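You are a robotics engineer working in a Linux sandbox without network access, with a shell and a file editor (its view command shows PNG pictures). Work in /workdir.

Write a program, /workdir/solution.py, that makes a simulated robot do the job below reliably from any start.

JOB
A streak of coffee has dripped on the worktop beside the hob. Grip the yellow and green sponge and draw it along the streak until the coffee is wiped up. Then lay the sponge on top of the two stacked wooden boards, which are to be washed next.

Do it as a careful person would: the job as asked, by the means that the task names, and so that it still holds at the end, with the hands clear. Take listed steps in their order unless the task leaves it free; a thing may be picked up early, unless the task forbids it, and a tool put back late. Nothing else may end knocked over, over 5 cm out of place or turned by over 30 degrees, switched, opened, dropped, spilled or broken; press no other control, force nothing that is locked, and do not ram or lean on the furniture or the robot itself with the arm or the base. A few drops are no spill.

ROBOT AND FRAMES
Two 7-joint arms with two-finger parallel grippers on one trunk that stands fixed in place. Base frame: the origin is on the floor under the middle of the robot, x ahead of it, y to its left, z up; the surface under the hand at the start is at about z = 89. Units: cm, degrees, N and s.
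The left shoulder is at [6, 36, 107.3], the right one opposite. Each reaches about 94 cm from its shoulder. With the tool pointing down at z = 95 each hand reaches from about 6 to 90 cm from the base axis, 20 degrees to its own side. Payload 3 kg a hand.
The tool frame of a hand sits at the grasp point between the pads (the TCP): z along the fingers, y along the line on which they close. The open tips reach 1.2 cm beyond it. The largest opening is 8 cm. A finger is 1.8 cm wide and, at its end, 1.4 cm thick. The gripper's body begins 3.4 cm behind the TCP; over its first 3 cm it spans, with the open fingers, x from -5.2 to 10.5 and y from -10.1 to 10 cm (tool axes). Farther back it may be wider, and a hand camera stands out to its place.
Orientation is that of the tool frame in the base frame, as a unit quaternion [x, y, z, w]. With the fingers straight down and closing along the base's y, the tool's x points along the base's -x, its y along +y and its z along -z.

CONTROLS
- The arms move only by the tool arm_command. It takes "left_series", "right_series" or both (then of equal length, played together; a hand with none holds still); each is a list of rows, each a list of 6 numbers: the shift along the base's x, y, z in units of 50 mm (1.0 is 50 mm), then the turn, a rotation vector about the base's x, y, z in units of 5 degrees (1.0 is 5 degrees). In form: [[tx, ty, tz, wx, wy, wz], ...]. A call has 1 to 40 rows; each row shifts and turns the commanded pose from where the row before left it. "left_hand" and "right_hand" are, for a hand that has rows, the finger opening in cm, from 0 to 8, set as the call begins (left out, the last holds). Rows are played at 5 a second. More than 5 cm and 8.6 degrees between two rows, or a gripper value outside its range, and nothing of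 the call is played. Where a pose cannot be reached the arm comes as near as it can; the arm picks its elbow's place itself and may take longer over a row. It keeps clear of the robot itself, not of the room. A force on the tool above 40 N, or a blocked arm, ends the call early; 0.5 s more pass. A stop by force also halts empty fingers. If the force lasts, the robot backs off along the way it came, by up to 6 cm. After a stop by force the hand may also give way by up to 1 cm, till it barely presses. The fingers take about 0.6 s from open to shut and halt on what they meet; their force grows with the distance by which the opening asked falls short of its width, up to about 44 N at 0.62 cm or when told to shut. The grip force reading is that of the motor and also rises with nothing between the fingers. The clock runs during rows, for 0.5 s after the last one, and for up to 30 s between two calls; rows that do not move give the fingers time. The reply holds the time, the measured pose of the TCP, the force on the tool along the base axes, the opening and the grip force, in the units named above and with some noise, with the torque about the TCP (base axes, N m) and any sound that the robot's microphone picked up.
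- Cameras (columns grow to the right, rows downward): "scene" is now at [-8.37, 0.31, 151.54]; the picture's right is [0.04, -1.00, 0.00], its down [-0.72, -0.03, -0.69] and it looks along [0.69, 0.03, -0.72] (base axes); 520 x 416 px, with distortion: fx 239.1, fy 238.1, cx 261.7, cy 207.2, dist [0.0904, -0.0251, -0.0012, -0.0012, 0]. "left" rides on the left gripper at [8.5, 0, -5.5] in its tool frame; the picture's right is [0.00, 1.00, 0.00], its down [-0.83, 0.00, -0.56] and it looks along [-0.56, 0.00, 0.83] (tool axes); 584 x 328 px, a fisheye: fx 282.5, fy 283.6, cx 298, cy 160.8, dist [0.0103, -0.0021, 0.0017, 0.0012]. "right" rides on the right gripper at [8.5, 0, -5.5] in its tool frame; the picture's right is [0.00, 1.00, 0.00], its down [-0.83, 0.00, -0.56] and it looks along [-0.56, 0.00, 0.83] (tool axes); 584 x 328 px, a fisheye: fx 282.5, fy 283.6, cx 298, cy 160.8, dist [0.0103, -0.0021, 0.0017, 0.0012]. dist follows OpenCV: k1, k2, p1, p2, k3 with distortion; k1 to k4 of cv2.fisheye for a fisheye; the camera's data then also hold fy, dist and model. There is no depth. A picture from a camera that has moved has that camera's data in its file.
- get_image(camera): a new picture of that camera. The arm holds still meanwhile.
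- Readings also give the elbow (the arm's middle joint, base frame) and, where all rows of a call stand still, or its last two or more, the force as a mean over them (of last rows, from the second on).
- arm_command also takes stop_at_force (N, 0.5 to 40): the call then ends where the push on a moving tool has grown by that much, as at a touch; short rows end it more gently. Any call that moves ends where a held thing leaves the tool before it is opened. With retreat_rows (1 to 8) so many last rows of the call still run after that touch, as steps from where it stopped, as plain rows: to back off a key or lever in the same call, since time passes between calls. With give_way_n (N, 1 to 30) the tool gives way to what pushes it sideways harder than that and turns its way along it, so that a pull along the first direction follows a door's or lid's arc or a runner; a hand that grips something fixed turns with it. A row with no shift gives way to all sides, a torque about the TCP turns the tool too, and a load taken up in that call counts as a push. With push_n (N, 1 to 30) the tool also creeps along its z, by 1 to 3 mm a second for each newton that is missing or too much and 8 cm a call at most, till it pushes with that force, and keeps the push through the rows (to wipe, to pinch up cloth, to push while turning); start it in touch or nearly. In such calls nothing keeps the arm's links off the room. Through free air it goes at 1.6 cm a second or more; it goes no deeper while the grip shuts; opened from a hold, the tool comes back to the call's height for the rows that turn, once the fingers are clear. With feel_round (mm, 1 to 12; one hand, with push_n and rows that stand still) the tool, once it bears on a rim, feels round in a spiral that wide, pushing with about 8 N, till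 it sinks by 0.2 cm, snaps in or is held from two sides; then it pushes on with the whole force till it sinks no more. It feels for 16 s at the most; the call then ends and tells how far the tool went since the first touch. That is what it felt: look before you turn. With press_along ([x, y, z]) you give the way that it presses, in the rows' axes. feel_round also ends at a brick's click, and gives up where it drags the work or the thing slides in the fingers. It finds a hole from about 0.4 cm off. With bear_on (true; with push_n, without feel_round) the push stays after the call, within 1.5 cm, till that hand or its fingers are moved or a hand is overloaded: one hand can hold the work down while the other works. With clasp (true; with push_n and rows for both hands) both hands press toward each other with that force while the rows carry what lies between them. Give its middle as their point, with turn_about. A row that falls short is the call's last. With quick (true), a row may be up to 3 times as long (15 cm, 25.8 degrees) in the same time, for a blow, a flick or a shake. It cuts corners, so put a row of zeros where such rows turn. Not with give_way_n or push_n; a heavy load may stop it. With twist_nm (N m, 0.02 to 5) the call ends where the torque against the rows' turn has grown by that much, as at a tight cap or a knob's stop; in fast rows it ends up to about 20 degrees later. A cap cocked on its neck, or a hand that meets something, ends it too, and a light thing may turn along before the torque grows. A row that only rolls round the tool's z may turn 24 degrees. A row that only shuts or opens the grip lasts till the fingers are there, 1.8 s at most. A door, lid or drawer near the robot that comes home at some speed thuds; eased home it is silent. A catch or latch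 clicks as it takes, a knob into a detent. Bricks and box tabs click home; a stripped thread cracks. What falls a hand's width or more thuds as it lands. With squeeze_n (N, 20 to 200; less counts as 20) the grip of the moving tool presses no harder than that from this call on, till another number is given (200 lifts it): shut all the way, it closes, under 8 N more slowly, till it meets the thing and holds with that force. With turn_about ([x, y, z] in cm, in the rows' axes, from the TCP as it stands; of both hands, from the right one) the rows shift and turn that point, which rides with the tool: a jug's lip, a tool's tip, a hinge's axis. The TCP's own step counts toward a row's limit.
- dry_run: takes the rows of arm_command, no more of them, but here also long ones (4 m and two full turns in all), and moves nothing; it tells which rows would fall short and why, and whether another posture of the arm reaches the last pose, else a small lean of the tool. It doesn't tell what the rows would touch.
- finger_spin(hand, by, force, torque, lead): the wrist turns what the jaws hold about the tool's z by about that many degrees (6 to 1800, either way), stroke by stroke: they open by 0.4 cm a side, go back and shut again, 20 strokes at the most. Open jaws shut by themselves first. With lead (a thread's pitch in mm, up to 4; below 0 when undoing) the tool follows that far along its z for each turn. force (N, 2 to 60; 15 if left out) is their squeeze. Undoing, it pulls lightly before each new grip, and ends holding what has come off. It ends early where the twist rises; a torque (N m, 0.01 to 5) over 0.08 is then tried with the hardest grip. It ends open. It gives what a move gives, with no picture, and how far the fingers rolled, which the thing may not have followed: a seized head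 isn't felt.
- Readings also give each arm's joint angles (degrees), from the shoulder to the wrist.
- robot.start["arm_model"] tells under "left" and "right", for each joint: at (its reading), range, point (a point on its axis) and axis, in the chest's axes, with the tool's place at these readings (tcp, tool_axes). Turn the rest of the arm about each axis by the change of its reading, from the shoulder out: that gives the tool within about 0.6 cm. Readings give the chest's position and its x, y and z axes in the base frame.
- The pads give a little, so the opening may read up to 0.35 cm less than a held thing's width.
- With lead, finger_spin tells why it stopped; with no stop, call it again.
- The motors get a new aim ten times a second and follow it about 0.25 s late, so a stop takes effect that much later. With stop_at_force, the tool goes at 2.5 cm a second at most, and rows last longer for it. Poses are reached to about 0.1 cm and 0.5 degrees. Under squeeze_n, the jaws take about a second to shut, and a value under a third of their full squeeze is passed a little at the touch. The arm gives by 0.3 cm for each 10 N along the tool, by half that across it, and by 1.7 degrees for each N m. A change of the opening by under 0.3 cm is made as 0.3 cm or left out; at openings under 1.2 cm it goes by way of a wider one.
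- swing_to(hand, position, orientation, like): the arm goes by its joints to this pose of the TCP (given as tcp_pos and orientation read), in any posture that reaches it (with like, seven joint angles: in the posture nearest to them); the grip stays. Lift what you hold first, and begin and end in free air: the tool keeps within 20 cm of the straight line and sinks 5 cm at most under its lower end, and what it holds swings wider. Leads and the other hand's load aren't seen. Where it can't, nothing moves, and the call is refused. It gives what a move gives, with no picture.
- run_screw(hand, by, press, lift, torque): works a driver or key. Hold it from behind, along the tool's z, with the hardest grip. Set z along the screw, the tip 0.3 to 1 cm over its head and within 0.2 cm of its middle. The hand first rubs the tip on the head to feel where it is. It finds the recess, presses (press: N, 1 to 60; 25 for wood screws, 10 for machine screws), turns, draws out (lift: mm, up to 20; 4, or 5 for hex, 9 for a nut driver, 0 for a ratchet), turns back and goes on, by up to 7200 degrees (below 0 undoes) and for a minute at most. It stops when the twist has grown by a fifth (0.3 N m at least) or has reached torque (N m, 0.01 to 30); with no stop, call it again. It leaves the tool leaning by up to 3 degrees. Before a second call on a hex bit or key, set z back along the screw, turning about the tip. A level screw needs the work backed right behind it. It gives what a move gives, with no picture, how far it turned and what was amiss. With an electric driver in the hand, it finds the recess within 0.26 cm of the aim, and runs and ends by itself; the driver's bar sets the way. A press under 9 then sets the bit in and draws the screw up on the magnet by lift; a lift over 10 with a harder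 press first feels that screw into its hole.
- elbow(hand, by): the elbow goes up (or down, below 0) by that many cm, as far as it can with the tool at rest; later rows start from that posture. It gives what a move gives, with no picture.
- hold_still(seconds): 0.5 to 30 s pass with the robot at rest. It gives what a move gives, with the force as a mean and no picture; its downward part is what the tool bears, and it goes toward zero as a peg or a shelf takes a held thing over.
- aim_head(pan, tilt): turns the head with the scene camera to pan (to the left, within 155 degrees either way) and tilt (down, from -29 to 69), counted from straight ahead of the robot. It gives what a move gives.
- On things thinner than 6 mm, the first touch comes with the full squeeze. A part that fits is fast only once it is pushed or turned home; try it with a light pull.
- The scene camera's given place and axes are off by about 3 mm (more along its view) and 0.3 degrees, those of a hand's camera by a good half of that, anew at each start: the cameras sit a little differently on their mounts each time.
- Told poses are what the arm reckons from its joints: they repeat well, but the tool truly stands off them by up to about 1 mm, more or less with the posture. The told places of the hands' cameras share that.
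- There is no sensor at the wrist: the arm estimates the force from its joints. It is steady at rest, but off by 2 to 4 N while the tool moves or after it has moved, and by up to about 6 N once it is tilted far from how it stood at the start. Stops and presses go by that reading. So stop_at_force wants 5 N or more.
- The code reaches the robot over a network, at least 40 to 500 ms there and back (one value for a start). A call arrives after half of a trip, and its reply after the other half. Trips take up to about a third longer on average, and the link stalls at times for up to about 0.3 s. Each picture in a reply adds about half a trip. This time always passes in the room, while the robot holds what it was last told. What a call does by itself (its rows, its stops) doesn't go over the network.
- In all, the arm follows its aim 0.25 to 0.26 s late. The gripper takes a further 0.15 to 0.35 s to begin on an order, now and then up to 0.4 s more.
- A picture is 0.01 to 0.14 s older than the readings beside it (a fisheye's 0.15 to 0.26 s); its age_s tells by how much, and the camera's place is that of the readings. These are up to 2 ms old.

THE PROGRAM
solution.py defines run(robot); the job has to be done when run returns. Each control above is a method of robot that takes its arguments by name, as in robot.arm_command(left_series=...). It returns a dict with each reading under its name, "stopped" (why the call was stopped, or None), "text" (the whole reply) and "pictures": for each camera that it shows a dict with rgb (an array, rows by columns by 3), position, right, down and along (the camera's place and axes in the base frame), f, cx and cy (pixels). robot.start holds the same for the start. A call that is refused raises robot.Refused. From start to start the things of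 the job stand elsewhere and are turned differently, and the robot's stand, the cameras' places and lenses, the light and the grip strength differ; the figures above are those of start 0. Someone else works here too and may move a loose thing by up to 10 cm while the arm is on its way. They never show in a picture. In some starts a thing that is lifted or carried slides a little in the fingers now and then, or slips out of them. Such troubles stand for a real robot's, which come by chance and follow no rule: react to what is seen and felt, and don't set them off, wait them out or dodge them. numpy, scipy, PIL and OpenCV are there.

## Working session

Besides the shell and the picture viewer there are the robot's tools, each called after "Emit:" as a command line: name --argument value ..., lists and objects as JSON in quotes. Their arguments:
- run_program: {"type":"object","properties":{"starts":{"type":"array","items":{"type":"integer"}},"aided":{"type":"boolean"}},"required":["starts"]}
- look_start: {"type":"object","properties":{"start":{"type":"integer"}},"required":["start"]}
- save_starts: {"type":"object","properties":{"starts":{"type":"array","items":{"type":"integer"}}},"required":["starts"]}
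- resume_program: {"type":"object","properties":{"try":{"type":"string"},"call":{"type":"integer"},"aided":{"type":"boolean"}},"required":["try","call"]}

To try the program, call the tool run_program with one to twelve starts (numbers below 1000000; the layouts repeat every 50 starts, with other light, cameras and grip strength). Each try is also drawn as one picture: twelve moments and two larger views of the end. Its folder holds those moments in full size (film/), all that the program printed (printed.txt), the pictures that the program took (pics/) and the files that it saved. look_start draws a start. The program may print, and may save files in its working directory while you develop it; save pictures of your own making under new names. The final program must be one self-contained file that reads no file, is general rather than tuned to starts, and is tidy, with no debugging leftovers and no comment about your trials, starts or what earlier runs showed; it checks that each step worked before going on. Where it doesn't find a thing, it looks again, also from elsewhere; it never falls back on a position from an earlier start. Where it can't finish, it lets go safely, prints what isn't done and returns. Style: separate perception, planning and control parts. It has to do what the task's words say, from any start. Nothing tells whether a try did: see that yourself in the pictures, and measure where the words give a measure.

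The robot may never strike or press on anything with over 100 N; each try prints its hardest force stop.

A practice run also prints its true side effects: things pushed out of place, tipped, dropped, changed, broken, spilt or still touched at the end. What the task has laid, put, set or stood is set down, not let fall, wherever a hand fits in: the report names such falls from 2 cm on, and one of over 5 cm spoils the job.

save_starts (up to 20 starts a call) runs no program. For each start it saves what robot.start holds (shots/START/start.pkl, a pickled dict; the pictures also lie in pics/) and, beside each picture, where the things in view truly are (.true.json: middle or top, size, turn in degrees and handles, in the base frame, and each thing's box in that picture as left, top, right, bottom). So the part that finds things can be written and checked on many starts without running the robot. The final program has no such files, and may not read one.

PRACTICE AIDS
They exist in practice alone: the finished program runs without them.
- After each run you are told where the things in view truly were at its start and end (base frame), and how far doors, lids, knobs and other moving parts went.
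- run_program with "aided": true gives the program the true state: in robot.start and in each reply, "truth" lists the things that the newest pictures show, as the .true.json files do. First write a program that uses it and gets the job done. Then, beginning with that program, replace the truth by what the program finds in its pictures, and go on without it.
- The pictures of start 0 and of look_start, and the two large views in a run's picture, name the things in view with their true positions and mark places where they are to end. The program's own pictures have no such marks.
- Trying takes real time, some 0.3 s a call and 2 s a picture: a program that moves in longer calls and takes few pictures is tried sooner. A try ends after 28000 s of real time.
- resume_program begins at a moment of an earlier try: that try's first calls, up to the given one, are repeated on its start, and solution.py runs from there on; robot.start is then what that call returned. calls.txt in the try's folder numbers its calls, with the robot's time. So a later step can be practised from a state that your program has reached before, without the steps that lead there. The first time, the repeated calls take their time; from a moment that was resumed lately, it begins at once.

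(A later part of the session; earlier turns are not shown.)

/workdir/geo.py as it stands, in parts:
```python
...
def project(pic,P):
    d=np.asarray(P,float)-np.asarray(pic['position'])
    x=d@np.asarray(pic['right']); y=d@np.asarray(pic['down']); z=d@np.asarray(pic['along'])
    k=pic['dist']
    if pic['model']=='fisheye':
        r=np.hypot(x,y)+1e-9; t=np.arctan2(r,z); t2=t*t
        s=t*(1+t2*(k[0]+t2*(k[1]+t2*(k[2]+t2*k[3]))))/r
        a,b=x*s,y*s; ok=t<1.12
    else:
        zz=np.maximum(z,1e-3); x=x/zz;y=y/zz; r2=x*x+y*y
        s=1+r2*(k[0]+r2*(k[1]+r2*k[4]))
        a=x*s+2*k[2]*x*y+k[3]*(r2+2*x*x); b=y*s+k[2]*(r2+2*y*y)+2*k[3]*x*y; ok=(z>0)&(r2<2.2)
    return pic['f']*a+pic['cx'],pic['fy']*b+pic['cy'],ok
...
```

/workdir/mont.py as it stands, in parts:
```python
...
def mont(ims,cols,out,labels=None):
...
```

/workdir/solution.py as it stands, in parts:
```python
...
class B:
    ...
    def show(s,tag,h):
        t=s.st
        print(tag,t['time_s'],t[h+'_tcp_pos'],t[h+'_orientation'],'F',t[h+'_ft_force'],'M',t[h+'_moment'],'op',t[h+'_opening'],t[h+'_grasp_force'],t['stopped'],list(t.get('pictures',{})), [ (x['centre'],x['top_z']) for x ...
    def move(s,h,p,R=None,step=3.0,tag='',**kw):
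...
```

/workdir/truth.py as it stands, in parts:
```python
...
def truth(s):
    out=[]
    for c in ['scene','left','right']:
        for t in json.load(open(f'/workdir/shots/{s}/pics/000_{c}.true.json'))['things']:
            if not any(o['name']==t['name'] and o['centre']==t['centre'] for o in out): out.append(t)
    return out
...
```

```bash
cd /workdir; cat > main.py <<'E'
"""Wipe a streak of coffee off the worktop and lay the sponge on the boards.

Only the left hand reaches the boards, so it wipes and lays down. A sponge out
of its reach is first brought over by the right hand, whose camera also checks
that the coffee is gone. Units are cm, degrees and N, in the base frame.
"""
from dataclasses import dataclass

import cv2
import numpy as np
from scipy import ndimage
from scipy.spatial.transform import Rotation

# The things of the job.
WORKTOP_Z = 89.0
SPONGE_SIZE = (9.0, 6.0)
SPONGE_HEIGHT = 3.2
SCOURER_THICKNESS = 0.7          # the green layer on top of the sponge
BOARD_SIZE = (20.0, 16.0)
BOARDS_Z = WORKTOP_Z + 2.4       # top of the two stacked boards

# The robot.
SHOULDERS = {"left": np.array([6.0, 36.0]), "right": np.array([6.0, -36.0])}
REACH = 76.5                     # from a shoulder, with the tool pointing down
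YAW_RANGES = {"left": (-115.0, 72.0), "right": (-84.0, 105.0)}
HAND_OUTLINE = np.array([[5.2, 10.1], [5.2, -10.1], [-10.5, 10.1], [-10.5, -10.1]])
FINGERTIP = 1.2                  # how far the tips reach beyond the TCP
OPEN = 8.0
TOOL_DOWN = Rotation.from_quat([0.0, 1.0, 0.0, 0.0])


# ================================================================== geometry

def heading(yaw):
    """The unit vector at an angle from the base's x axis."""
    return np.array([np.cos(np.radians(yaw)), np.sin(np.radians(yaw))])


def fold(angle):
    """The direction of an undirected line, within [-90, 90)."""
    return (angle + 90.0) % 180.0 - 90.0


@dataclass
class Rectangle:
    """The footprint of a thing that lies on a surface at height `level`."""
    centre: np.ndarray
    yaw: float                   # direction of the long side
    size: tuple
    level: float = WORKTOP_Z

    def axes(self):
        return np.array([heading(self.yaw), heading(self.yaw + 90.0)])

    def corners(self):
        signs = np.array([[1, 1], [1, -1], [-1, -1], [-1, 1]])
        return self.centre + signs * np.array(self.size) / 2 @ self.axes()

    def gap(self, points):
        """How far the points lie outside (negative: inside)."""
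        local = (np.asarray(points) - self.centre) @ self.axes().T
        return (np.abs(local) - np.array(self.size) / 2).max(axis=-1)

    def matches(self, other, distance, angle):
        return (np.linalg.norm(self.centre - other.centre) < distance
                and abs(fold(self.yaw - other.yaw)) < angle)


# ================================================================ perception

CELL = 0.2
GRID = np.stack(np.meshgrid(np.arange(44.0, 104.0, CELL),
                            np.arange(-58.0, 64.0, CELL), indexing="ij"), axis=-1)


def project(picture, points):
    """Pixel columns and rows of base-frame points, and whether they are in view."""
    rays = points - np.asarray(picture["position"])
    x, y, z = (rays @ np.asarray(picture[axis]) for axis in ("right", "down", "along"))
    k = picture["dist"]
    radius = np.hypot(x, y) + 1e-9
    angle = np.arctan2(radius, z)
    if picture["model"] == "fisheye":
        scale = angle * np.polyval([k[3], k[2], k[1], k[0], 1.0], angle ** 2) / radius
        x, y = x * scale, y * scale
    else:
        x, y = x / np.maximum(z, 1e-3), y / np.maximum(z, 1e-3)
        r2 = x * x + y * y
        scale = np.polyval([k[4], k[1], k[0], 1.0], r2)
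        x, y = (x * scale + 2 * k[2] * x * y + k[3] * (r2 + 2 * x * x),
                y * scale + 2 * k[3] * x * y + k[2] * (r2 + 2 * y * y))
    u, v = picture["f"] * x + picture["cx"], picture["fy"] * y + picture["cy"]
    rows, columns = picture["rgb"].shape[:2]
    seen = (angle < 1.05) & (u > 1) & (u < columns - 2) & (v > 1) & (v < rows - 2)
    return u, v, seen


def tones_at(picture, points):
    """log(G/R), log(G/B) and log(G) at base-frame points; NaN where out of view."""
    u, v, seen = project(picture, points)
    rgb = cv2.GaussianBlur(np.asarray(picture["rgb"], np.float32), (0, 0), 1.0) + 4.0
    rgb = cv2.remap(rgb, np.where(seen, u, 0).astype(np.float32),
                    np.where(seen, v, 0).astype(np.float32), cv2.INTER_LINEAR)
    red, green, blue = np.moveaxis(np.log(rgb), -1, 0)
    return np.where(seen, np.stack([green - red, green - blue, green]), np.nan)


def plane(z):
    return np.dstack([GRID, np.full(GRID.shape[:2], z)])


def worktop_tone(picture):
    """The worktop's tones in one camera: those of most of the patch before the robot."""
    patch = (np.abs(GRID[..., 0] - 70.0) < 10.0) & (np.abs(GRID[..., 1]) < 25.0)
    tones = tones_at(picture, plane(WORKTOP_Z))[:, patch]
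    return np.nanmedian(tones, axis=1)


class Colours:
    """What a picture shows at given points, judged against the worktop's colour."""

    def __init__(self, picture, points):
        tones = tones_at(picture, points) - picture["worktop_tone"][:, None, None]
        self.greenness, self.tint, self.lightness = tones
        greenness, tint, lightness = tones
        self.worktop = ((np.abs(greenness) < 0.07) & (tint > -0.13) & (tint < 0.15)
                        & (lightness > -0.5))
        self.scourer = greenness > 0.4
        self.foam = (np.abs(greenness - 0.1) < 0.18) & (tint > 0.4)
        self.wood = (np.abs(greenness + 0.22) < 0.11) & (tint > 0.6) & (lightness > -0.6)
        self.coffee = (greenness < -0.2) & (tint > 0.4) & (lightness < -0.6)


def grown(mask, distance):
    return ndimage.distance_transform_edt(~mask) * CELL <= distance


def without_slivers(mask, width):
    disc = cv2.getStructuringElement(cv2.MORPH_ELLIPSE, (int(width / CELL) | 1,) * 2)
    return cv2.morphologyEx(mask.astype(np.uint8), cv2.MORPH_OPEN, disc) > 0


def largest_blob(mask, least_area):
    labels, count = ndimage.label(mask)
    if count == 0:
        return None
    areas = np.bincount(labels.ravel())[1:] * CELL ** 2
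    return labels == areas.argmax() + 1 if areas.max() >= least_area else None


def fit_rectangle(evidence, size):
    """Lay a rectangle of known size over the most evidence (1 for, -1 against, 0 hidden).

    Returns it with the mean evidence under it, or (None, 0).
    """
    blob = largest_blob(without_slivers(evidence > 0, 1.0), 0.12 * size[0] * size[1])
    if blob is None:
        return None, 0.0
    radius = int(np.hypot(*size) / 2 / CELL) + 2
    window = tuple(slice(max(int(c) - 2 * radius, 0), int(c) + 2 * radius)
                   for c in ndimage.center_of_mass(blob))
    patch = evidence[window].astype(np.float32)
    steps = np.arange(-radius, radius + 1) * CELL
    offsets = np.stack(np.meshgrid(steps, steps, indexing="ij"), axis=-1)
    yaws = np.arange(-90.0, 90.0, 2.0)
    scores = []
    for yaw in yaws:
        cover = np.clip(0.5 - Rectangle(np.zeros(2), yaw, size).gap(offsets) / CELL, 0, 1)
        scores.append(cv2.filter2D(patch, -1, (cover / cover.sum()).astype(np.float32),
                                   borderType=cv2.BORDER_CONSTANT))
    scores = np.array(scores)
    weights = np.maximum(scores - (scores.max() - 0.03), 0.0)
    centre = np.tensordot(weights.sum(axis=0), GRID[window], 2) / weights.sum()
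    yaw = np.angle(weights.sum(axis=(1, 2)) @ np.exp(2j * np.radians(yaws)), deg=True) / 2
    return Rectangle(centre, yaw, size), float(scores.max())


def pooled(votes):
    """The mean of several pictures' votes, over the pictures that have a say."""
    votes = np.array(votes, np.float32)
    return votes.sum(axis=0) / np.maximum(np.abs(votes).sum(axis=0), 1.0)


def find_worktop(pictures):
    """For each cell, how far it lies inside the worktop's edges; None if not found."""
    bare = np.any([Colours(p, plane(WORKTOP_Z)).worktop for p in pictures], axis=0)
    blob = largest_blob(without_slivers(ndimage.binary_closing(bare, iterations=2), 4.0), 800.0)
    if blob is None:
        return None
    hull = np.zeros(blob.shape, np.uint8)
    cv2.fillConvexPoly(hull, cv2.convexHull(cv2.findNonZero(blob.astype(np.uint8))), 1)
    return ndimage.distance_transform_edt(hull) * CELL


def find_boards(pictures, inland):
    votes = []
    for picture in pictures:
        colours = Colours(picture, plane((WORKTOP_Z + BOARDS_Z) / 2))
        votes.append(1.0 * (colours.wood & (inland > 0)) - colours.worktop)
    boards, quality = fit_rectangle(pooled(votes), BOARD_SIZE)
    return boards if quality > 0.5 else None


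def find_sponge(pictures, boards):
    """The sponge, by its green top, lying on the worktop or on the boards."""
    found = []
    for level in (WORKTOP_Z, BOARDS_Z):
        votes = []
        for picture in pictures:
            colours = Colours(picture, plane(level + SPONGE_HEIGHT - SCOURER_THICKNESS / 2))
            votes.append(1.0 * colours.scourer - (colours.greenness < 0.08))
        sponge, quality = fit_rectangle(pooled(votes), SPONGE_SIZE)
        if quality > 0.6:
            sponge.level = level
            supported = (boards.gap(sponge.centre) < 0) == (level == BOARDS_Z)
            found.append((supported + quality, sponge))
    return max(found, key=lambda entry: entry[0])[1] if found else None


def find_back_line(pictures, inland, boards):
    """The x at which the appliances begin: the nearest spot that nobody sees clear."""
    clear = boards.gap(GRID) < 1.0
    for picture in pictures:
        colours = Colours(picture, plane(WORKTOP_Z))
        shaded = (np.abs(colours.greenness + 0.04) < 0.11) & (colours.tint > -0.1)
        clear |= shaded | colours.scourer | colours.foam | colours.wood | colours.coffee
    blocked = without_slivers(~clear & (inland > 3.0) & (GRID[..., 1] < boards.centre[1]), 2.5)
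    return float(GRID[blocked][:, 0].min()) if blocked.any() else float(GRID[-1, 0, 0])


def find_streak(pictures, inland, back_line):
    """The cells that the coffee covers, or None."""
    colours = [Colours(p, plane(WORKTOP_Z)) for p in pictures]
    coffee = (np.sum([c.coffee for c in colours], axis=0)
              > np.sum([c.worktop | c.wood for c in colours], axis=0))
    coffee &= (inland > 1.0) & (GRID[..., 0] < back_line)
    return largest_blob(without_slivers(coffee, 0.8), 4.0)


def find_residue(picture, streak, bare):
    """The cells on or near the streak that are still brown; None if it is hidden.

    Coffee takes out blue, so even a thin film tints the worktop. The tint is
    judged against a plane fitted to the `bare` worktop round the streak.
    """
    colours = Colours(picture, plane(WORKTOP_Z))
    visible = bare & grown(streak, 7.0) & (colours.greenness < 0.08)
    ring = visible & ~grown(streak, 1.0) & grown(streak, 4.5) & colours.worktop
    if visible[streak].mean() < 0.9 or ring.sum() < streak.sum():
        return None
    basis = np.dstack([GRID, np.ones(GRID.shape[:2])])
    shading = basis @ np.linalg.lstsq(basis[ring], colours.tint[ring], rcond=None)[0]
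    excess = np.where(visible, colours.tint - shading, 0.0)
    residue = ndimage.gaussian_filter(excess, 0.5 / CELL) > 0.15
    if excess[streak].mean() > 0.03:
        residue |= streak
    return residue


def sponge_overhang(picture, position, yaw):
    """How far the held sponge seems to stand out from the TCP toward the hand's camera.

    That is half its length as it was gripped, and changes when it slides or tips.
    """
    back, side = np.meshgrid(np.arange(0.0, 8.0, 0.1), np.arange(-1.5, 1.6, 0.1), indexing="ij")
    points = (position + back[..., None] * np.append(-heading(yaw), 0.0)
              + side[..., None] * np.append(heading(yaw + 90.0), 0.0))
    green = Colours(picture, points).scourer.mean(axis=1) > 0.5
    return float(back[green, 0].max()) if green.any() else 0.0


# ================================================================== planning

APPLIANCE_MARGIN = 0.5
GRIP_HEIGHT = 2.3                # TCP over the sponge's underside: the tips stay off the top
SPONGE_RADIUS = np.hypot(*SPONGE_SIZE) / 2


@dataclass
class Scene:
    """What is known of the worktop."""
    inland: np.ndarray           # per cell, the distance to the worktop's edge
    back_line: float
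    boards: Rectangle
    streak: np.ndarray           # per cell, whether the coffee was there

    def bare(self):
        return ((self.inland > 2.0) & (self.boards.gap(GRID) > 4.0)
                & (GRID[..., 0] < self.back_line - 2.0))

    def level_under(self, point):
        return BOARDS_Z if self.boards.gap(point) < 0 else WORKTOP_Z


def furthest_x(back_line, yaw):
    """The largest x of the TCP at which the whole hand stays before the appliances."""
    turn = np.radians(yaw)
    return back_line - APPLIANCE_MARGIN - (HAND_OUTLINE @ [np.cos(turn), -np.sin(turn)]).max()


def within_reach(side, point, reach=REACH):
    """The point, drawn toward the shoulder as far as it lies beyond the reach."""
    ray = np.asarray(point) - SHOULDERS[side]
    return SHOULDERS[side] + ray * min(1.0, reach / np.linalg.norm(ray))


def hand_for(sponge):
    distances = {side: np.linalg.norm(sponge.centre - at) for side, at in SHOULDERS.items()}
    return "left" if distances["left"] <= max(REACH, distances["right"]) else "right"


def grip_yaw(side, sponge, present_yaw):
    """The nearest yaw that the wrist allows with the jaws across the sponge's width."""
    low, high = YAW_RANGES[side]
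    options = [yaw for yaw in sponge.yaw + np.array([-180.0, 0.0, 180.0]) if low <= yaw <= high]
    return min(options, key=lambda yaw: abs(yaw - present_yaw))


def grip_room(scene, centres, yaw, level):
    """The room to spare for the hand and its open fingers at a grip."""
    room = furthest_x(scene.back_line, yaw) - centres[..., 0]
    if level == WORKTOP_Z:
        for sign in (-1.0, 1.0):
            finger = centres + sign * (OPEN / 2 + 0.7) * heading(yaw + 90.0)
            room = np.minimum(room, scene.boards.gap(finger) - 2.0)
    return room


def nearest_roomy_spot(scene, sponge, yaw):
    """Where to slide a sponge that lies too near something to be gripped."""
    roomy = ((grip_room(scene, GRID, yaw, sponge.level) > 1.5) & (scene.inland > SPONGE_RADIUS)
             & ((scene.boards.gap(GRID) < 0) == (sponge.level == BOARDS_Z)))
    spots = GRID[roomy]
    if len(spots) == 0:
        return None
    return spots[np.linalg.norm(spots - sponge.centre, axis=1).argmin()]


def relay_spot(scene):
    """The freest spot that both hands reach."""
    room = np.minimum.reduce([scene.inland, scene.boards.gap(GRID) - 2.0,
                              ndimage.distance_transform_edt(~scene.streak) * CELL,
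                              scene.back_line - 6.0 - GRID[..., 0]])
    for shoulder in SHOULDERS.values():
        room[np.linalg.norm(GRID - shoulder, axis=-1) > REACH - 1.5] = -np.inf
    return GRID[np.unravel_index(room.argmax(), room.shape)]


def plan_strokes(scene, coffee):
    """The hand's yaw and the (start, end) of each lane that covers the coffee.

    The sponge goes broadside along the streak, so that a finger backs it.
    """
    along = np.linalg.eigh(np.cov(GRID[scene.streak].T))[1][:, -1]
    yaw = fold(np.degrees(np.arctan2(along[1], along[0])) - 90.0)
    frame = Rectangle(np.zeros(2), yaw, SPONGE_SIZE)
    cells = GRID[coffee] @ frame.axes().T
    low, high = cells.min(axis=0), cells.max(axis=0)
    count = max(1, int(np.ceil((high[0] - low[0]) / (SPONGE_SIZE[0] - 2.5))))
    overrun = SPONGE_SIZE[1] / 2 + 1.0
    lanes = []
    for index in range(count):
        across = low[0] + (index + 0.5) / count * (high[0] - low[0])
        line = np.linspace([across, low[1] - overrun], [across, high[1] + overrun], 100)
        line = line @ frame.axes()
        line = line[scene.boards.gap(line[:, None] + frame.corners()).min(axis=1) > 1.5]
        if len(line) > 1:
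            lanes.append((line[0], line[-1]))
    return yaw, lanes


def plan_path(start, start_yaw, goal, goal_yaw, step, back_line):
    """Positions and yaws on a straight way that bends back from the appliances."""
    count = int(max(1, np.ceil(np.linalg.norm(goal - start) / step),
                    np.ceil(abs(goal_yaw - start_yaw) / 6.0)))
    positions = np.linspace(start, goal, count + 1)
    yaws = np.linspace(start_yaw, goal_yaw, count + 1)
    for index in range(1, count + 1):
        limit = max(furthest_x(back_line, yaws[index]), positions[index - 1, 0] - 2.0)
        positions[index, 0] = min(positions[index, 0], limit)
    return positions[1:], yaws[1:]


# =================================================================== control

FAST, CARRY, STROKE, CREEP = 3.0, 1.8, 1.0, 0.4      # cm a row
PINCH = 3.6                      # opening that holds the soft sponge firmly
HOLDING_FORCE = 2.5
TOUCH_FORCE = 6.0
WIPE_FORCE = 7.0
SLIDE_FORCE = 4.0
MAX_ROWS = 40


class Setback(Exception):
    """A step didn't work; it is worth looking afresh and trying again."""


class Link:
    """The robot, with its latest readings."""

    def __init__(self, robot):
        self.robot = robot
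        self.readings = robot.start
        self.tones = {}

    def command(self, **arguments):
        self.readings = self.robot.arm_command(**arguments)

    def picture(self, camera):
        picture = dict(self.robot.get_image(camera=camera)["pictures"][camera])
        if camera not in self.tones:
            self.tones[camera] = worktop_tone(picture)
        picture["worktop_tone"] = self.tones[camera]
        return picture

    def face(self, point):
        """Turn the head toward a point on the worktop."""
        ray = np.append(point, WORKTOP_Z) - self.robot.start["pictures"]["scene"]["position"]
        self.robot.aim_head(pan=float(np.degrees(np.arctan2(ray[1], ray[0]))),
                            tilt=float(np.degrees(np.arctan2(-ray[2], np.hypot(*ray[:2])))))


class Hand:
    """One arm, always with its fingers pointing down."""

    def __init__(self, link, side):
        self.link = link
        self.side = side
        self.back_line = np.inf

    def reading(self, name):
        return self.link.readings[f"{self.side}_{name}"]

    @property
    def position(self):
        return np.array(self.reading("tcp_pos"), float)

    @property
    def yaw(self):
        ahead = Rotation.from_quat(self.reading("orientation")).apply([-1.0, 0.0, 0.0])
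        return float(np.degrees(np.arctan2(ahead[1], ahead[0])))

    def is_open(self):
        return self.reading("opening") > OPEN - 0.5

    def holds(self):
        return not self.is_open() and self.reading("grasp_force") > HOLDING_FORCE

    def picture(self):
        return self.link.picture(self.side)

    def play(self, rows, **options):
        """Play the rows; whether none of their calls was stopped."""
        for first in range(0, len(rows), MAX_ROWS):
            self.link.command(**{f"{self.side}_series": rows[first:first + MAX_ROWS]}, **options)
            if self.link.readings["stopped"]:
                return False
        return True

    def move(self, point=None, z=None, yaw=None, step=FAST, **options):
        """Go straight toward a pose (what is left out stays); whether it got there."""
        position = self.position
        goal = np.append(position[:2] if point is None else point, position[2] if z is None else z)
        positions, yaws = plan_path(position, self.yaw, goal, self.yaw if yaw is None else yaw,
                                    step, self.back_line)
        orientation = Rotation.from_quat(self.reading("orientation"))
        rows = []
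        for next_position, next_yaw in zip(positions, yaws):
            turned = Rotation.from_euler("z", next_yaw, degrees=True) * TOOL_DOWN
            turn = (turned * orientation.inv()).as_rotvec(degrees=True)
            parts = int(np.linalg.norm(turn) // 8.0) + 1
            rows += [(np.append(next_position - position, turn) / 5.0 / parts).tolist()] * parts
            position, orientation = next_position, turned
        return (self.play(rows, **options) and np.linalg.norm(self.position - position) < 1.0
                and abs(self.yaw - yaws[-1]) < 4.0)

    def go(self, point=None, z=None, yaw=None, step=FAST):
        """Move through free air, and insist on arriving."""
        held = self.holds()
        goal = self.position[:2] if point is None else point
        for _ in range(2):
            arrived = self.move(goal, z, yaw, step)
            if held and not self.holds():
                raise Setback("the sponge slipped out of the fingers")
            if arrived:
                return
        raise Setback(f"the {self.side} hand could not get where it was sent")

    def travel(self, point, z, yaw):
        """Move the empty hand, high enough to pass over all that lies on the worktop."""
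        passing_z = BOARDS_Z + SPONGE_HEIGHT + FINGERTIP + 2.0
        if self.position[2] < passing_z - 0.5:
            self.go(z=passing_z, step=CARRY)
        self.go(point, z, yaw)

    def lower(self, z):
        """Go down to a height or to a touch; how far short of the height it ended."""
        point = self.position[:2]
        for _ in range(2):
            self.move(point, z, step=CREEP, stop_at_force=TOUCH_FORCE)
            if self.position[2] - z < 0.8:
                break
        return self.position[2] - z

    def set_opening(self, opening):
        self.play([[0.0] * 6] * 5, **{f"{self.side}_hand": opening})
        if abs(self.reading("opening") - opening) > 0.5:
            self.play([[0.0] * 6] * 4, **{f"{self.side}_hand": opening})

    def press(self, force):
        self.play([[0.0] * 6] * 7, push_n=force)

    def rub(self, point, force):
        """Move along the surface while pressing on it; whether it got there."""
        self.move(point, step=STROKE, push_n=force)
        return np.linalg.norm(self.position[:2] - point) < 1.5


# ======================================================================= job

SURVEY_POSES = [{"left": (60.0, 34.0, 115.0), "right": (60.0, -22.0, 115.0)},
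                {"left": (54.0, 24.0, 121.0), "right": (54.0, -32.0, 121.0)},
                {"left": (62.0, 42.0, 112.0), "right": (62.0, -10.0, 112.0)}]
PARKING = {"left": (56.0, 40.0, 115.0), "right": (54.0, -44.0, 115.0)}
LOOK_HEIGHT = 12.0               # TCP over a surface, for a close look
CARRY_GAP = 1.7                  # a carried sponge's underside over what it passes
STROKES_PER_LANE = 4
WIPING_ROUNDS = 4
ATTEMPTS = 12


class Job:
    def __init__(self, robot):
        self.link = Link(robot)
        self.left, self.right = Hand(self.link, "left"), Hand(self.link, "right")
        self.hands = {"left": self.left, "right": self.right}
        self.scene = None
        self.sponge = None       # where it was last seen lying, if that still holds
        self.coffee = None       # the cells still to be wiped
        self.wiped = False
        self.laid = False

    # ---- looking

    def wide_views(self):
        """Ever more pictures of the whole worktop, from one place after another."""
        for poses in SURVEY_POSES:
            outward_first = sorted(self.hands.values(), key=lambda hand: (
                abs(hand.position[1]) - abs(poses[hand.side][1])))
            for hand in outward_first:
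                hand.travel(poses[hand.side][:2], poses[hand.side][2], 0.0)
            yield [self.link.picture(camera) for camera in ("left", "right")]

    def survey(self):
        """Find the worktop, the boards, the appliances and the streak."""
        pictures = []
        for latest in self.wide_views():
            pictures += latest
            inland = find_worktop(pictures)
            boards = None if inland is None else find_boards(latest, inland)
            if boards is None:
                continue
            back_line = find_back_line(pictures, inland, boards)
            streak = find_streak(pictures, inland, back_line)
            if streak is None:
                continue
            self.scene = Scene(inland, back_line, boards, streak)
            self.left.back_line = self.right.back_line = back_line
            self.coffee = streak
            self.sponge = find_sponge(latest, boards)
            self.link.face(GRID[streak].mean(axis=0))
            self.link.picture("scene")
            return
        raise Setback("the boards and the streak were not found")

    def search_sponge(self):
        for pictures in self.wide_views():
            self.update_boards(pictures)
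            self.sponge = find_sponge(pictures, self.scene.boards)
            if self.sponge is not None:
                return
        raise Setback("the sponge was not found")

    def update_boards(self, pictures):
        """Look again where the boards are; whether they were seen well enough."""
        boards = find_boards(pictures, self.scene.inland)
        if boards is not None:
            self.scene.boards = boards
        return boards is not None

    def see_sponge(self, hand):
        self.sponge = find_sponge([hand.picture()], self.scene.boards)
        if self.sponge is None:
            raise Setback("the sponge is no longer where it was")
        return self.sponge

    # ---- handling the sponge

    def park(self, hand):
        x, y, z = PARKING[hand.side]
        if np.linalg.norm(hand.position - (x, y, z)) > 1.0:
            hand.travel((x, y), z, 0.0)

    def hover_over_sponge(self):
        """Bring the proper hand over the sponge till a close look confirms the aim."""
        for _ in range(6):
            aim = self.sponge
            hand = self.hands[hand_for(aim)]
            self.park(self.right if hand is self.left else self.left)
            yaw = grip_yaw(hand.side, aim, hand.yaw)
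            hand.travel(within_reach(hand.side, aim.centre), aim.level + LOOK_HEIGHT, yaw)
            if self.see_sponge(hand).matches(aim, 1.0, 8.0):
                return hand
        raise Setback("the sponge's place could not be made sure of")

    def slide_into_the_open(self, hand, yaw):
        """Draw the sponge away from what is in the hand's way, fingertips on its top."""
        sponge, self.sponge = self.sponge, None
        spot = nearest_roomy_spot(self.scene, sponge, yaw)
        if spot is None:
            raise Setback("there is no room to grip the sponge")
        top_z = sponge.level + SPONGE_HEIGHT + FINGERTIP
        hand.go(sponge.centre, yaw=0.0)
        hand.set_opening(1.5)
        hand.go(z=top_z + 2.5, step=CARRY)
        hand.lower(top_z - 0.2)
        hand.press(SLIDE_FORCE)
        hand.rub(hand.position[:2] + spot - sponge.centre, SLIDE_FORCE)
        hand.go(z=sponge.level + LOOK_HEIGHT, step=CARRY)
        hand.set_opening(OPEN)
        self.see_sponge(hand)

    def check_hold(self, hand):
        """Make sure that the sponge still sits squarely in the fingers."""
        if not hand.holds():
            raise Setback("the sponge is not in the fingers")
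        overhang = sponge_overhang(hand.picture(), hand.position, hand.yaw)
        if abs(overhang - SPONGE_SIZE[0] / 2) > 1.0:
            raise Setback("the sponge has shifted in the fingers")

    def pick_up(self, hand, yaw):
        sponge = self.sponge
        hand.go(sponge.centre, sponge.level + SPONGE_HEIGHT + FINGERTIP + 2.5, yaw, CARRY)
        if not self.see_sponge(hand).matches(sponge, 0.7, 8.0):
            raise Setback("the sponge has been moved")
        self.sponge = None
        if hand.lower(sponge.level + GRIP_HEIGHT) > 0.5:
            raise Setback("a finger met something on the way down")
        hand.set_opening(PINCH)
        if not hand.holds():
            raise Setback("the fingers closed on nothing")
        hand.go(z=sponge.level + GRIP_HEIGHT + CARRY_GAP, step=STROKE)
        self.check_hold(hand)

    def put_down(self, hand):
        """Lower the held sponge till it rests, let go and rise clear of it."""
        level = self.scene.level_under(hand.position[:2])
        if hand.holds():
            hand.lower(level + GRIP_HEIGHT - 0.3)
        hand.set_opening(OPEN)
        hand.go(z=level + LOOK_HEIGHT, step=CARRY)

    def fetch_sponge(self):
        """End with the sponge in the left hand."""
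        for _ in range(6):
            if self.sponge is None:
                self.search_sponge()
            hand = self.hover_over_sponge()
            yaw = grip_yaw(hand.side, self.sponge, hand.yaw)
            if grip_room(self.scene, self.sponge.centre, yaw, self.sponge.level) < 0:
                self.slide_into_the_open(hand, yaw)
                continue
            self.pick_up(hand, yaw)
            if hand is self.left:
                return
            hand.go(relay_spot(self.scene), yaw=0.0, step=CARRY)
            self.put_down(hand)
            self.see_sponge(hand)
        raise Setback("the sponge could not be brought to the left hand")

    def carry(self, point, yaw):
        """Carry the sponge to a point, as low as the boards allow."""
        hand = self.left
        way = np.linspace(hand.position[:2], point, 30)
        over_boards = self.scene.boards.gap(way).min() < SPONGE_SIZE[1] / 2 + 1.0
        z = (BOARDS_Z if over_boards else WORKTOP_Z) + GRIP_HEIGHT + CARRY_GAP
        if hand.position[2] < z - 0.5:
            hand.go(z=z + 0.2, step=STROKE)
        self.check_hold(hand)
        hand.go(point, max(z, hand.position[2] - 0.2), yaw, CARRY)

    def carry_over_boards(self):
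        boards = self.scene.boards
        self.carry(within_reach("left", boards.centre), grip_yaw("left", boards, self.left.yaw))

    # ---- the steps of the job

    def wipe_lane(self, start, end, yaw):
        hand = self.left
        self.carry(start, yaw)
        hand.lower(WORKTOP_Z + GRIP_HEIGHT)
        hand.press(WIPE_FORCE)
        for stroke in range(STROKES_PER_LANE + 1):
            if not hand.holds():
                raise Setback("the sponge slipped out of the fingers")
            if hand.position[2] < WORKTOP_Z + FINGERTIP + 0.15:
                raise Setback("the sponge has slid up between the fingers")
            if not hand.rub(start if stroke % 2 else end, WIPE_FORCE):
                raise Setback("a stroke was cut short")

    def inspect_worktop(self):
        """Look with the right hand's camera for coffee that is left, and at the boards."""
        x, y = GRID[self.scene.streak].mean(axis=0)
        y = min(y - 10.0, self.left.position[1] - 36.0)
        for back, aside, height in ((2.0, 0.0, 18.0), (6.0, 6.0, 24.0)):
            point = within_reach("right", (x - back, y - aside), REACH - 2.0)
            self.right.travel(point, WORKTOP_Z + height, 0.0)
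            picture = self.right.picture()
            residue = find_residue(picture, self.scene.streak, self.scene.bare())
            if residue is not None:
                break
        self.update_boards([picture, self.left.picture(), self.link.picture("scene")])
        self.park(self.right)
        if residue is None:
            raise Setback("the wiped place could not be seen")
        self.note_residue(residue)

    def note_residue(self, residue):
        self.coffee = residue
        self.wiped = not residue.any()

    def wipe_up(self):
        for _ in range(WIPING_ROUNDS):
            yaw, lanes = plan_strokes(self.scene, self.coffee)
            for start, end in lanes:
                self.wipe_lane(start, end, yaw)
            self.carry_over_boards()
            self.inspect_worktop()
            if self.wiped:
                return

    def lay_on_boards(self):
        hand = self.left
        self.carry_over_boards()
        self.put_down(hand)
        hand.go(hand.position[:2] - (5.0, 4.0), WORKTOP_Z + 24.0, 0.0)
        picture = hand.picture()
        self.update_boards([picture])
        self.sponge = find_sponge([picture], self.scene.boards)
        if self.sponge is None or self.scene.boards.gap(self.sponge.corners()).max() > -0.5:
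            raise Setback("the sponge does not lie wholly on the boards")
        self.laid = True

    def let_go(self):
        """Set down whatever is held, open the hands and raise them."""
        for hand in self.hands.values():
            if not hand.is_open():
                self.put_down(hand)
                self.sponge = find_sponge([hand.picture()], self.scene.boards)

    def attempt(self):
        self.let_go()
        if self.scene is None:
            self.survey()
        self.fetch_sponge()
        if not self.wiped:
            self.wipe_up()
        self.lay_on_boards()

    def withdraw(self):
        self.let_go()
        self.park(self.right)
        self.park(self.left)


def run(robot):
    job = Job(robot)
    for _ in range(ATTEMPTS):
        try:
            job.attempt()
            break
        except (Setback, robot.Refused) as trouble:
            print(f"Setback: {trouble}.")
    try:
        job.withdraw()
    except (Setback, robot.Refused) as trouble:
        print(f"The hands are not withdrawn: {trouble}.")
    if not job.wiped:
        print("Not done: the coffee is not wiped up.")
    if not job.laid:
        print("Not done: the sponge is not laid on the boards.")
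    if job.wiped and job.laid:
        print("Done: the coffee is wiped up and the sponge lies on the boards.")
E
cat > test_perc.py <<'E'
import sys,time; from main import *; from truth import *; from mont import mont
ims=[]
for s in range(int(sys.argv[1]),int(sys.argv[2])):
    d=start(s);T=truth(s); t0=time.time()
    P=[]
    for c in ('left','right'):
        p=dict(d['pictures'][c]); p['worktop_tone']=worktop_tone(p); P.append(p)
    tb=[t for t in T if t['name']=='wooden board'][0]['centre']; ts=[t for t in T if t['name']=='sponge'][0]
    c=np.array(ts['corners']); e=max([c[(i+1)%4,:2]-c[i,:2] for i in range(4)],key=np.linalg.norm); ty=np.degrees(np.arctan2(e[1],e[0]))
    inl=find_worktop(P); b=find_boards(P,inl); bl=find_back_line(P,inl,b); st=find_streak(P,inl,bl); sp=find_sponge(P,b)
    sc=Scene(inl,bl,b,st)
    yaw,l=plan_strokes(sc,st); h=hand_for(sp); gy=grip_yaw(h,sp,0)
    np.set_printoptions(precision=2,suppress=True)
    print(s,'b',b.centre-tb[:2],round(b.yaw,1),'back',round(bl-tb[0]+73,1),'sp',sp.centre-ts['centre'][:2],round(fold(sp.yaw-ty),1),sp.level,'streak',GRID[st].mean(0)-tb[:2]+[73,33],np.ptp(GRID[st],axis=0),round(yaw),len(l),h,round(gy),'room %.1f'%grip_room(sc,sp.centre,gy,89.0),'relay',relay_spot(sc),'%.1fs'%(time.time()-t0))
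    im=np.zeros(inl.shape+(3,),np.uint8); im[inl>0]=80; col=[Colours(p,plane(89.)) for p in P]
    im[col[0].worktop|col[1].worktop]+=60; im[st]=(0,0,255); im[b.gap(GRID)<0]=(0,160,255); im[sp.gap(GRID)<0]=(0,255,0); im[abs(GRID[...,0]-bl)<0.11]=(255,0,0); im[np.linalg.norm(GRID-relay_spot(sc),axis=-1)<1]=(255,0,255)
    ims.append(cv2.resize(im[::-1,::-1],None,fx=.6,fy=.6,interpolation=cv2.INTER_AREA))
mont(ims,4,'/tmp/a.png',list(range(int(sys.argv[1]),int(sys.argv[2]))))
E
python3 test_perc.py 0 20
```

```text
0 b [ 0.34 -0.36] -0.2 back 82.2 sp [-0.06 -0.21] 0.2 89.0 streak [68.1   7.47] [4.8 9.2] 0 1 right -3 room 11.0 relay [65.4 -9.6] 0.8s
1 b [ 0.19 -0.12] 0.4 back 82.2 sp [ 0.   -0.19] -0.2 89.0 streak [67.97  7.89] [4.8 9.4] 1 1 right 13 room 7.0 relay [ 64.4 -11. ] 0.7s
2 b [0.04 0.03] 1.6 back 81.8 sp [-0.23 -0.06] -0.4 89.0 streak [67.9   7.81] [4.6 9.4] -1 1 right 3 room 11.6 relay [ 65.2 -10. ] 0.7s
3 b [ 0.1  -0.13] 1.4 back 82.4 sp [-0.02  0.12] 0.0 89.0 streak [68.05  7.94] [4.6 8.8] 2 1 left 27 room 11.6 relay [65.4 -9.6] 0.8s
4 b [ 0.19 -0.15] 1.7 back 82.2 sp [0.01 0.01] 0.0 89.0 streak [68.11  7.89] [4.8 9.4] 0 1 right -62 room 4.6 relay [ 64.4 -11. ] 0.7s
5 b [0.3 0.1] 1.9 back 82.2 sp [-0.09 -0.15] -0.5 89.0 streak [68.04  7.66] [4.6 9.2] 0 1 left -49 room 6.6 relay [ 65.2 -10. ] 0.7s
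6 b [ 0.27 -0.15] 1.1 back 82.2 sp [-0.18 -0.13] -0.0 89.0 streak [67.92  7.63] [4.4 9. ] 0 1 right -32 room 9.4 relay [68.2 -5.8] 0.7s
7 b [-0.33  0.09] 1.2 back 77.0 sp [-0.33  0.2 ] 0.4 89.0 streak [67.69  7.97] [4.4 8.8] 0 1 right -4 room 7.7 relay [66.8 -7.8] 0.7s
8 b [0.42 0.13] 1.5 back 82.4 sp [-0.06  0.2 ] -0.4 89.0 streak [68.07  8.18] [4.8 9.4] 0 1 right -38 room 0.4 relay [65.8 -9.2] 0.7s
9 b [0.19 0.12] 0.7 back 82.0 sp [-0.1  -0.08] -0.2 89.0 streak [67.99  7.72] [4.6 9.2] 0 1 right 43 room 7.1 relay [65.4 -9.6] 0.8s
10 b [ 0.01 -0.23] 0.6 back 81.8 sp [-0.34  0.07] -0.2 89.0 streak [67.86  8.02] [4.4 8.6] 1 1 left -90 room 6.9 relay [ 65.2 -10. ] 0.7s
11 b [0.24 0.06] 0.9 back 82.2 sp [-0.04 -0.1 ] -0.1 89.0 streak [68.05  7.76] [4.6 9.2] -1 1 left 65 room 8.7 relay [ 65.2 -10. ] 0.7s
12 b [0.75 0.07] 1.6 back 82.6 sp [ 0.19 -0.  ] -0.9 89.0 streak [68.39  7.77] [4.8 9.2] 0 1 left -2 room 12.4 relay [ 65.2 -10. ] 0.7s
13 b [ 0.29 -0.09] 0.5 back 82.4 sp [-0.06 -0.16] -0.5 89.0 streak [68.07  7.58] [4.6 9.2] -1 1 right -38 room 11.1 relay [68.6 -5.2] 0.7s
14 b [ 0.21 -0.02] 0.6 back 82.2 sp [-0.18  0.14] 0.5 89.0 streak [67.98  7.92] [5.  9.4] 0 1 right 58 room -0.9 relay [65.8 -9.2] 0.7s
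15 b [ 0.17 -0.03] 0.1 back 82.0 sp [-0.27  0.25] 0.5 89.0 streak [67.86  7.89] [4.6 9.2] 0 1 right 47 room 5.9 relay [ 64.2 -11.2] 0.7s
16 b [-0.11 -0.32] 1.7 back 82.2 sp [-0.2   0.21] 0.4 89.0 streak [67.86  7.95] [4.6 9. ] 0 1 left -106 room 4.3 relay [ 65.  -10.2] 0.7s
17 b [ 0.26 -0.09] 0.6 back 82.0 sp [-0.02 -0.03] 0.3 89.0 streak [67.95  7.77] [4.8 9.4] 1 1 right 75 room 10.8 relay [65.4 -9.6] 0.7s
18 b [0.17 0.01] 0.5 back 82.0 sp [-0.34 -0.12] -0.2 89.0 streak [67.87  7.6 ] [4.4 9. ] 0 1 right -16 room 11.1 relay [66.6 -8. ] 0.8s
19 b [ 0.1  -0.32] 0.7 back 82.0 sp [-0.12  0.13] 0.5 89.0 streak [67.99  7.75] [4.6 9.2] 0 1 right 18 room 5.1 relay [68.2 -5.8] 0.7s
```

View /tmp/a.png

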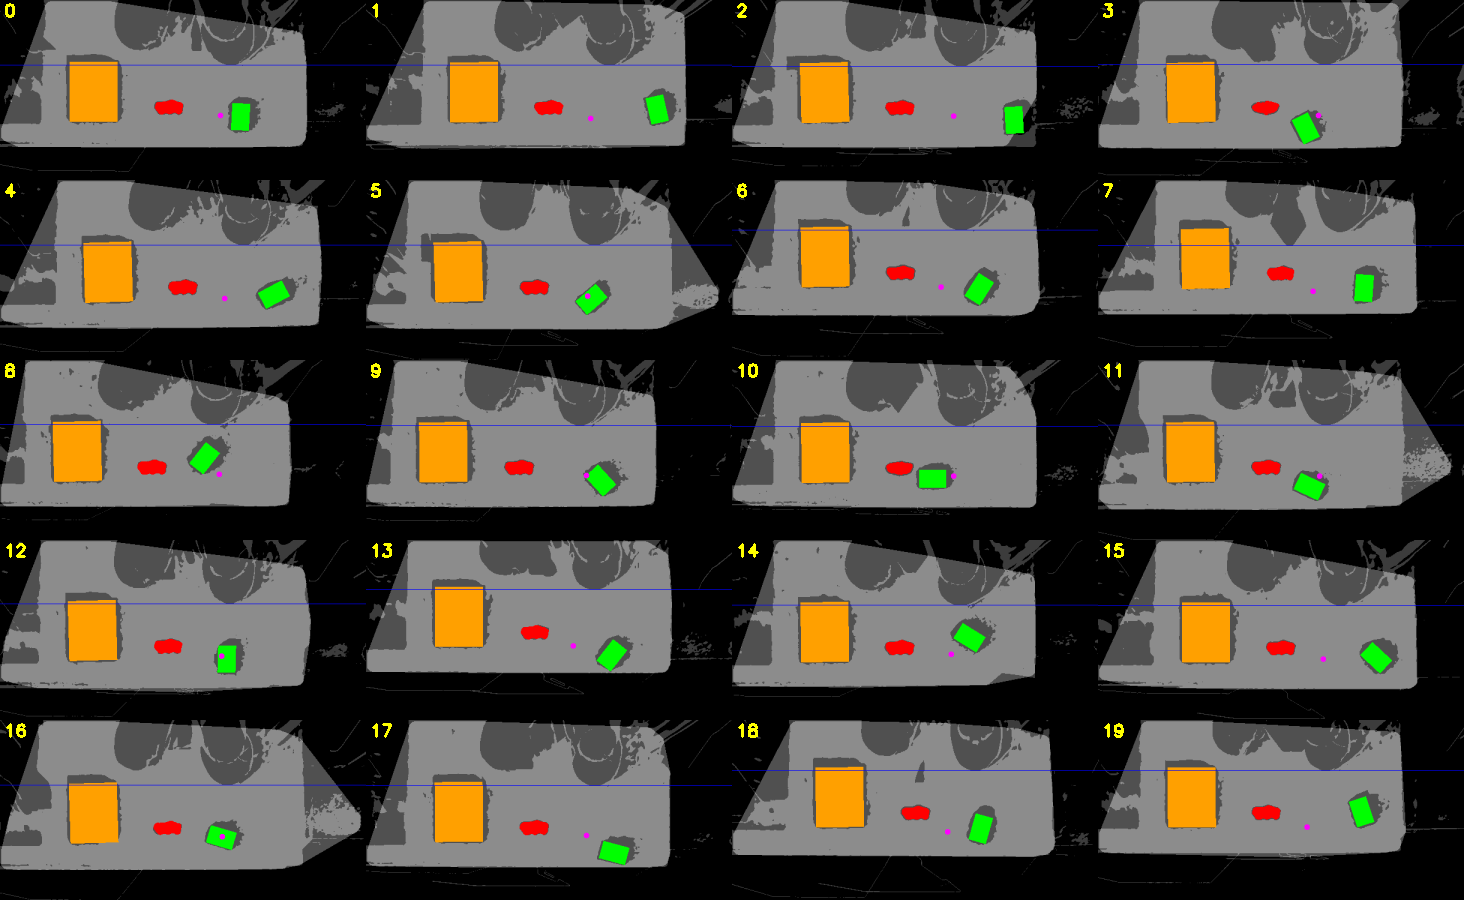

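```bash
cd /workdir; python3 - <<'E'
s=open('main.py').read()
s=s.replace('''    for shoulder in SHOULDERS.values():
        room[np.linalg.norm(GRID - shoulder, axis=-1) > REACH - 1.5] = -np.inf
    return GRID[np.unravel_index(room.argmax(), room.shape)]
''','''    stretch = np.max([np.linalg.norm(GRID - at, axis=-1) for at in SHOULDERS.values()], axis=0)
    merit = np.where(stretch < REACH - 1.5, np.minimum(room, 9.0) - 0.05 * stretch, -np.inf)
    return GRID[np.unravel_index(merit.argmax(), merit.shape)]
''').replace('"""The freest spot that both hands reach."""','"""A free spot that both hands reach with ease."""')
open('main.py','w').write(s)
E
cat > debug_tail.py <<'E'


# ---------------- development logging
np.set_printoptions(precision=2, suppress=True)
_cmd = Link.command
def _command(self, **a):
    _cmd(self, **a)
    r = self.readings
    for h in ("left", "right"):
        if h + "_series" in a:
            o = {k: v for k, v in a.items() if not k.endswith("series")}
            extra = [f"{k}: {v}" for k, v in r.items() if "reach" in k or "sound" in k or "heard" in k]
            print(f"  {r['time_s']:6.1f} {h:5s} n={len(a[h + '_series'])} {o} p={r[h + '_tcp_pos']} yaw={Hand(self, h).yaw:.0f} F={r[h + '_ft_force']} op={r[h + '_opening']} g={r[h + '_grasp_force']}", r["stopped"] or "", extra or "")
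Link.command = _command
def _wrap(name, fmt):
    f = globals()[name]
    def g(*a, **k):
        out = f(*a, **k)
        print(f"  > {name}:", fmt(out, a))
        return out
    globals()[name] = g
def _res(out, a):
    if out is None: return None
    c = Colours(a[0], plane(WORKTOP_Z)); ring = a[2] & ~grown(a[1], 1.0) & grown(a[1], 4.5) & c.worktop
    return f"cells {out.sum()} film {np.nanmean(c.tint[a[1]]) - c.tint[ring].mean():.4f}"
_wrap("find_sponge", lambda o, a: o and f"{o.centre} {o.yaw:.1f} {o.level}")
_wrap("find_boards", lambda o, a: o and f"{o.centre} {o.yaw:.1f}")
_wrap("find_back_line", lambda o, a: o)
_wrap("find_streak", lambda o, a: None if o is None else (GRID[o].mean(0), np.ptp(GRID[o], axis=0)))
_wrap("find_residue", _res)
_wrap("sponge_overhang", lambda o, a: round(o, 2))
print_end = run
def run(robot):
    print_end(robot)
    robot.get_image(camera="left")
    print("." * 3000)
E
cat > build.sh <<'E'
#!/bin/bash
cd /workdir; if [ "$1" = debug ]; then cat main.py debug_tail.py $2 > solution.py; else cp main.py solution.py; fi; python3 -c "import solution"
E
chmod +x build.sh; sed -i '/print("." \* 3000)/d' debug_tail.py; ./build.sh debug
```

```text
(no output)
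```

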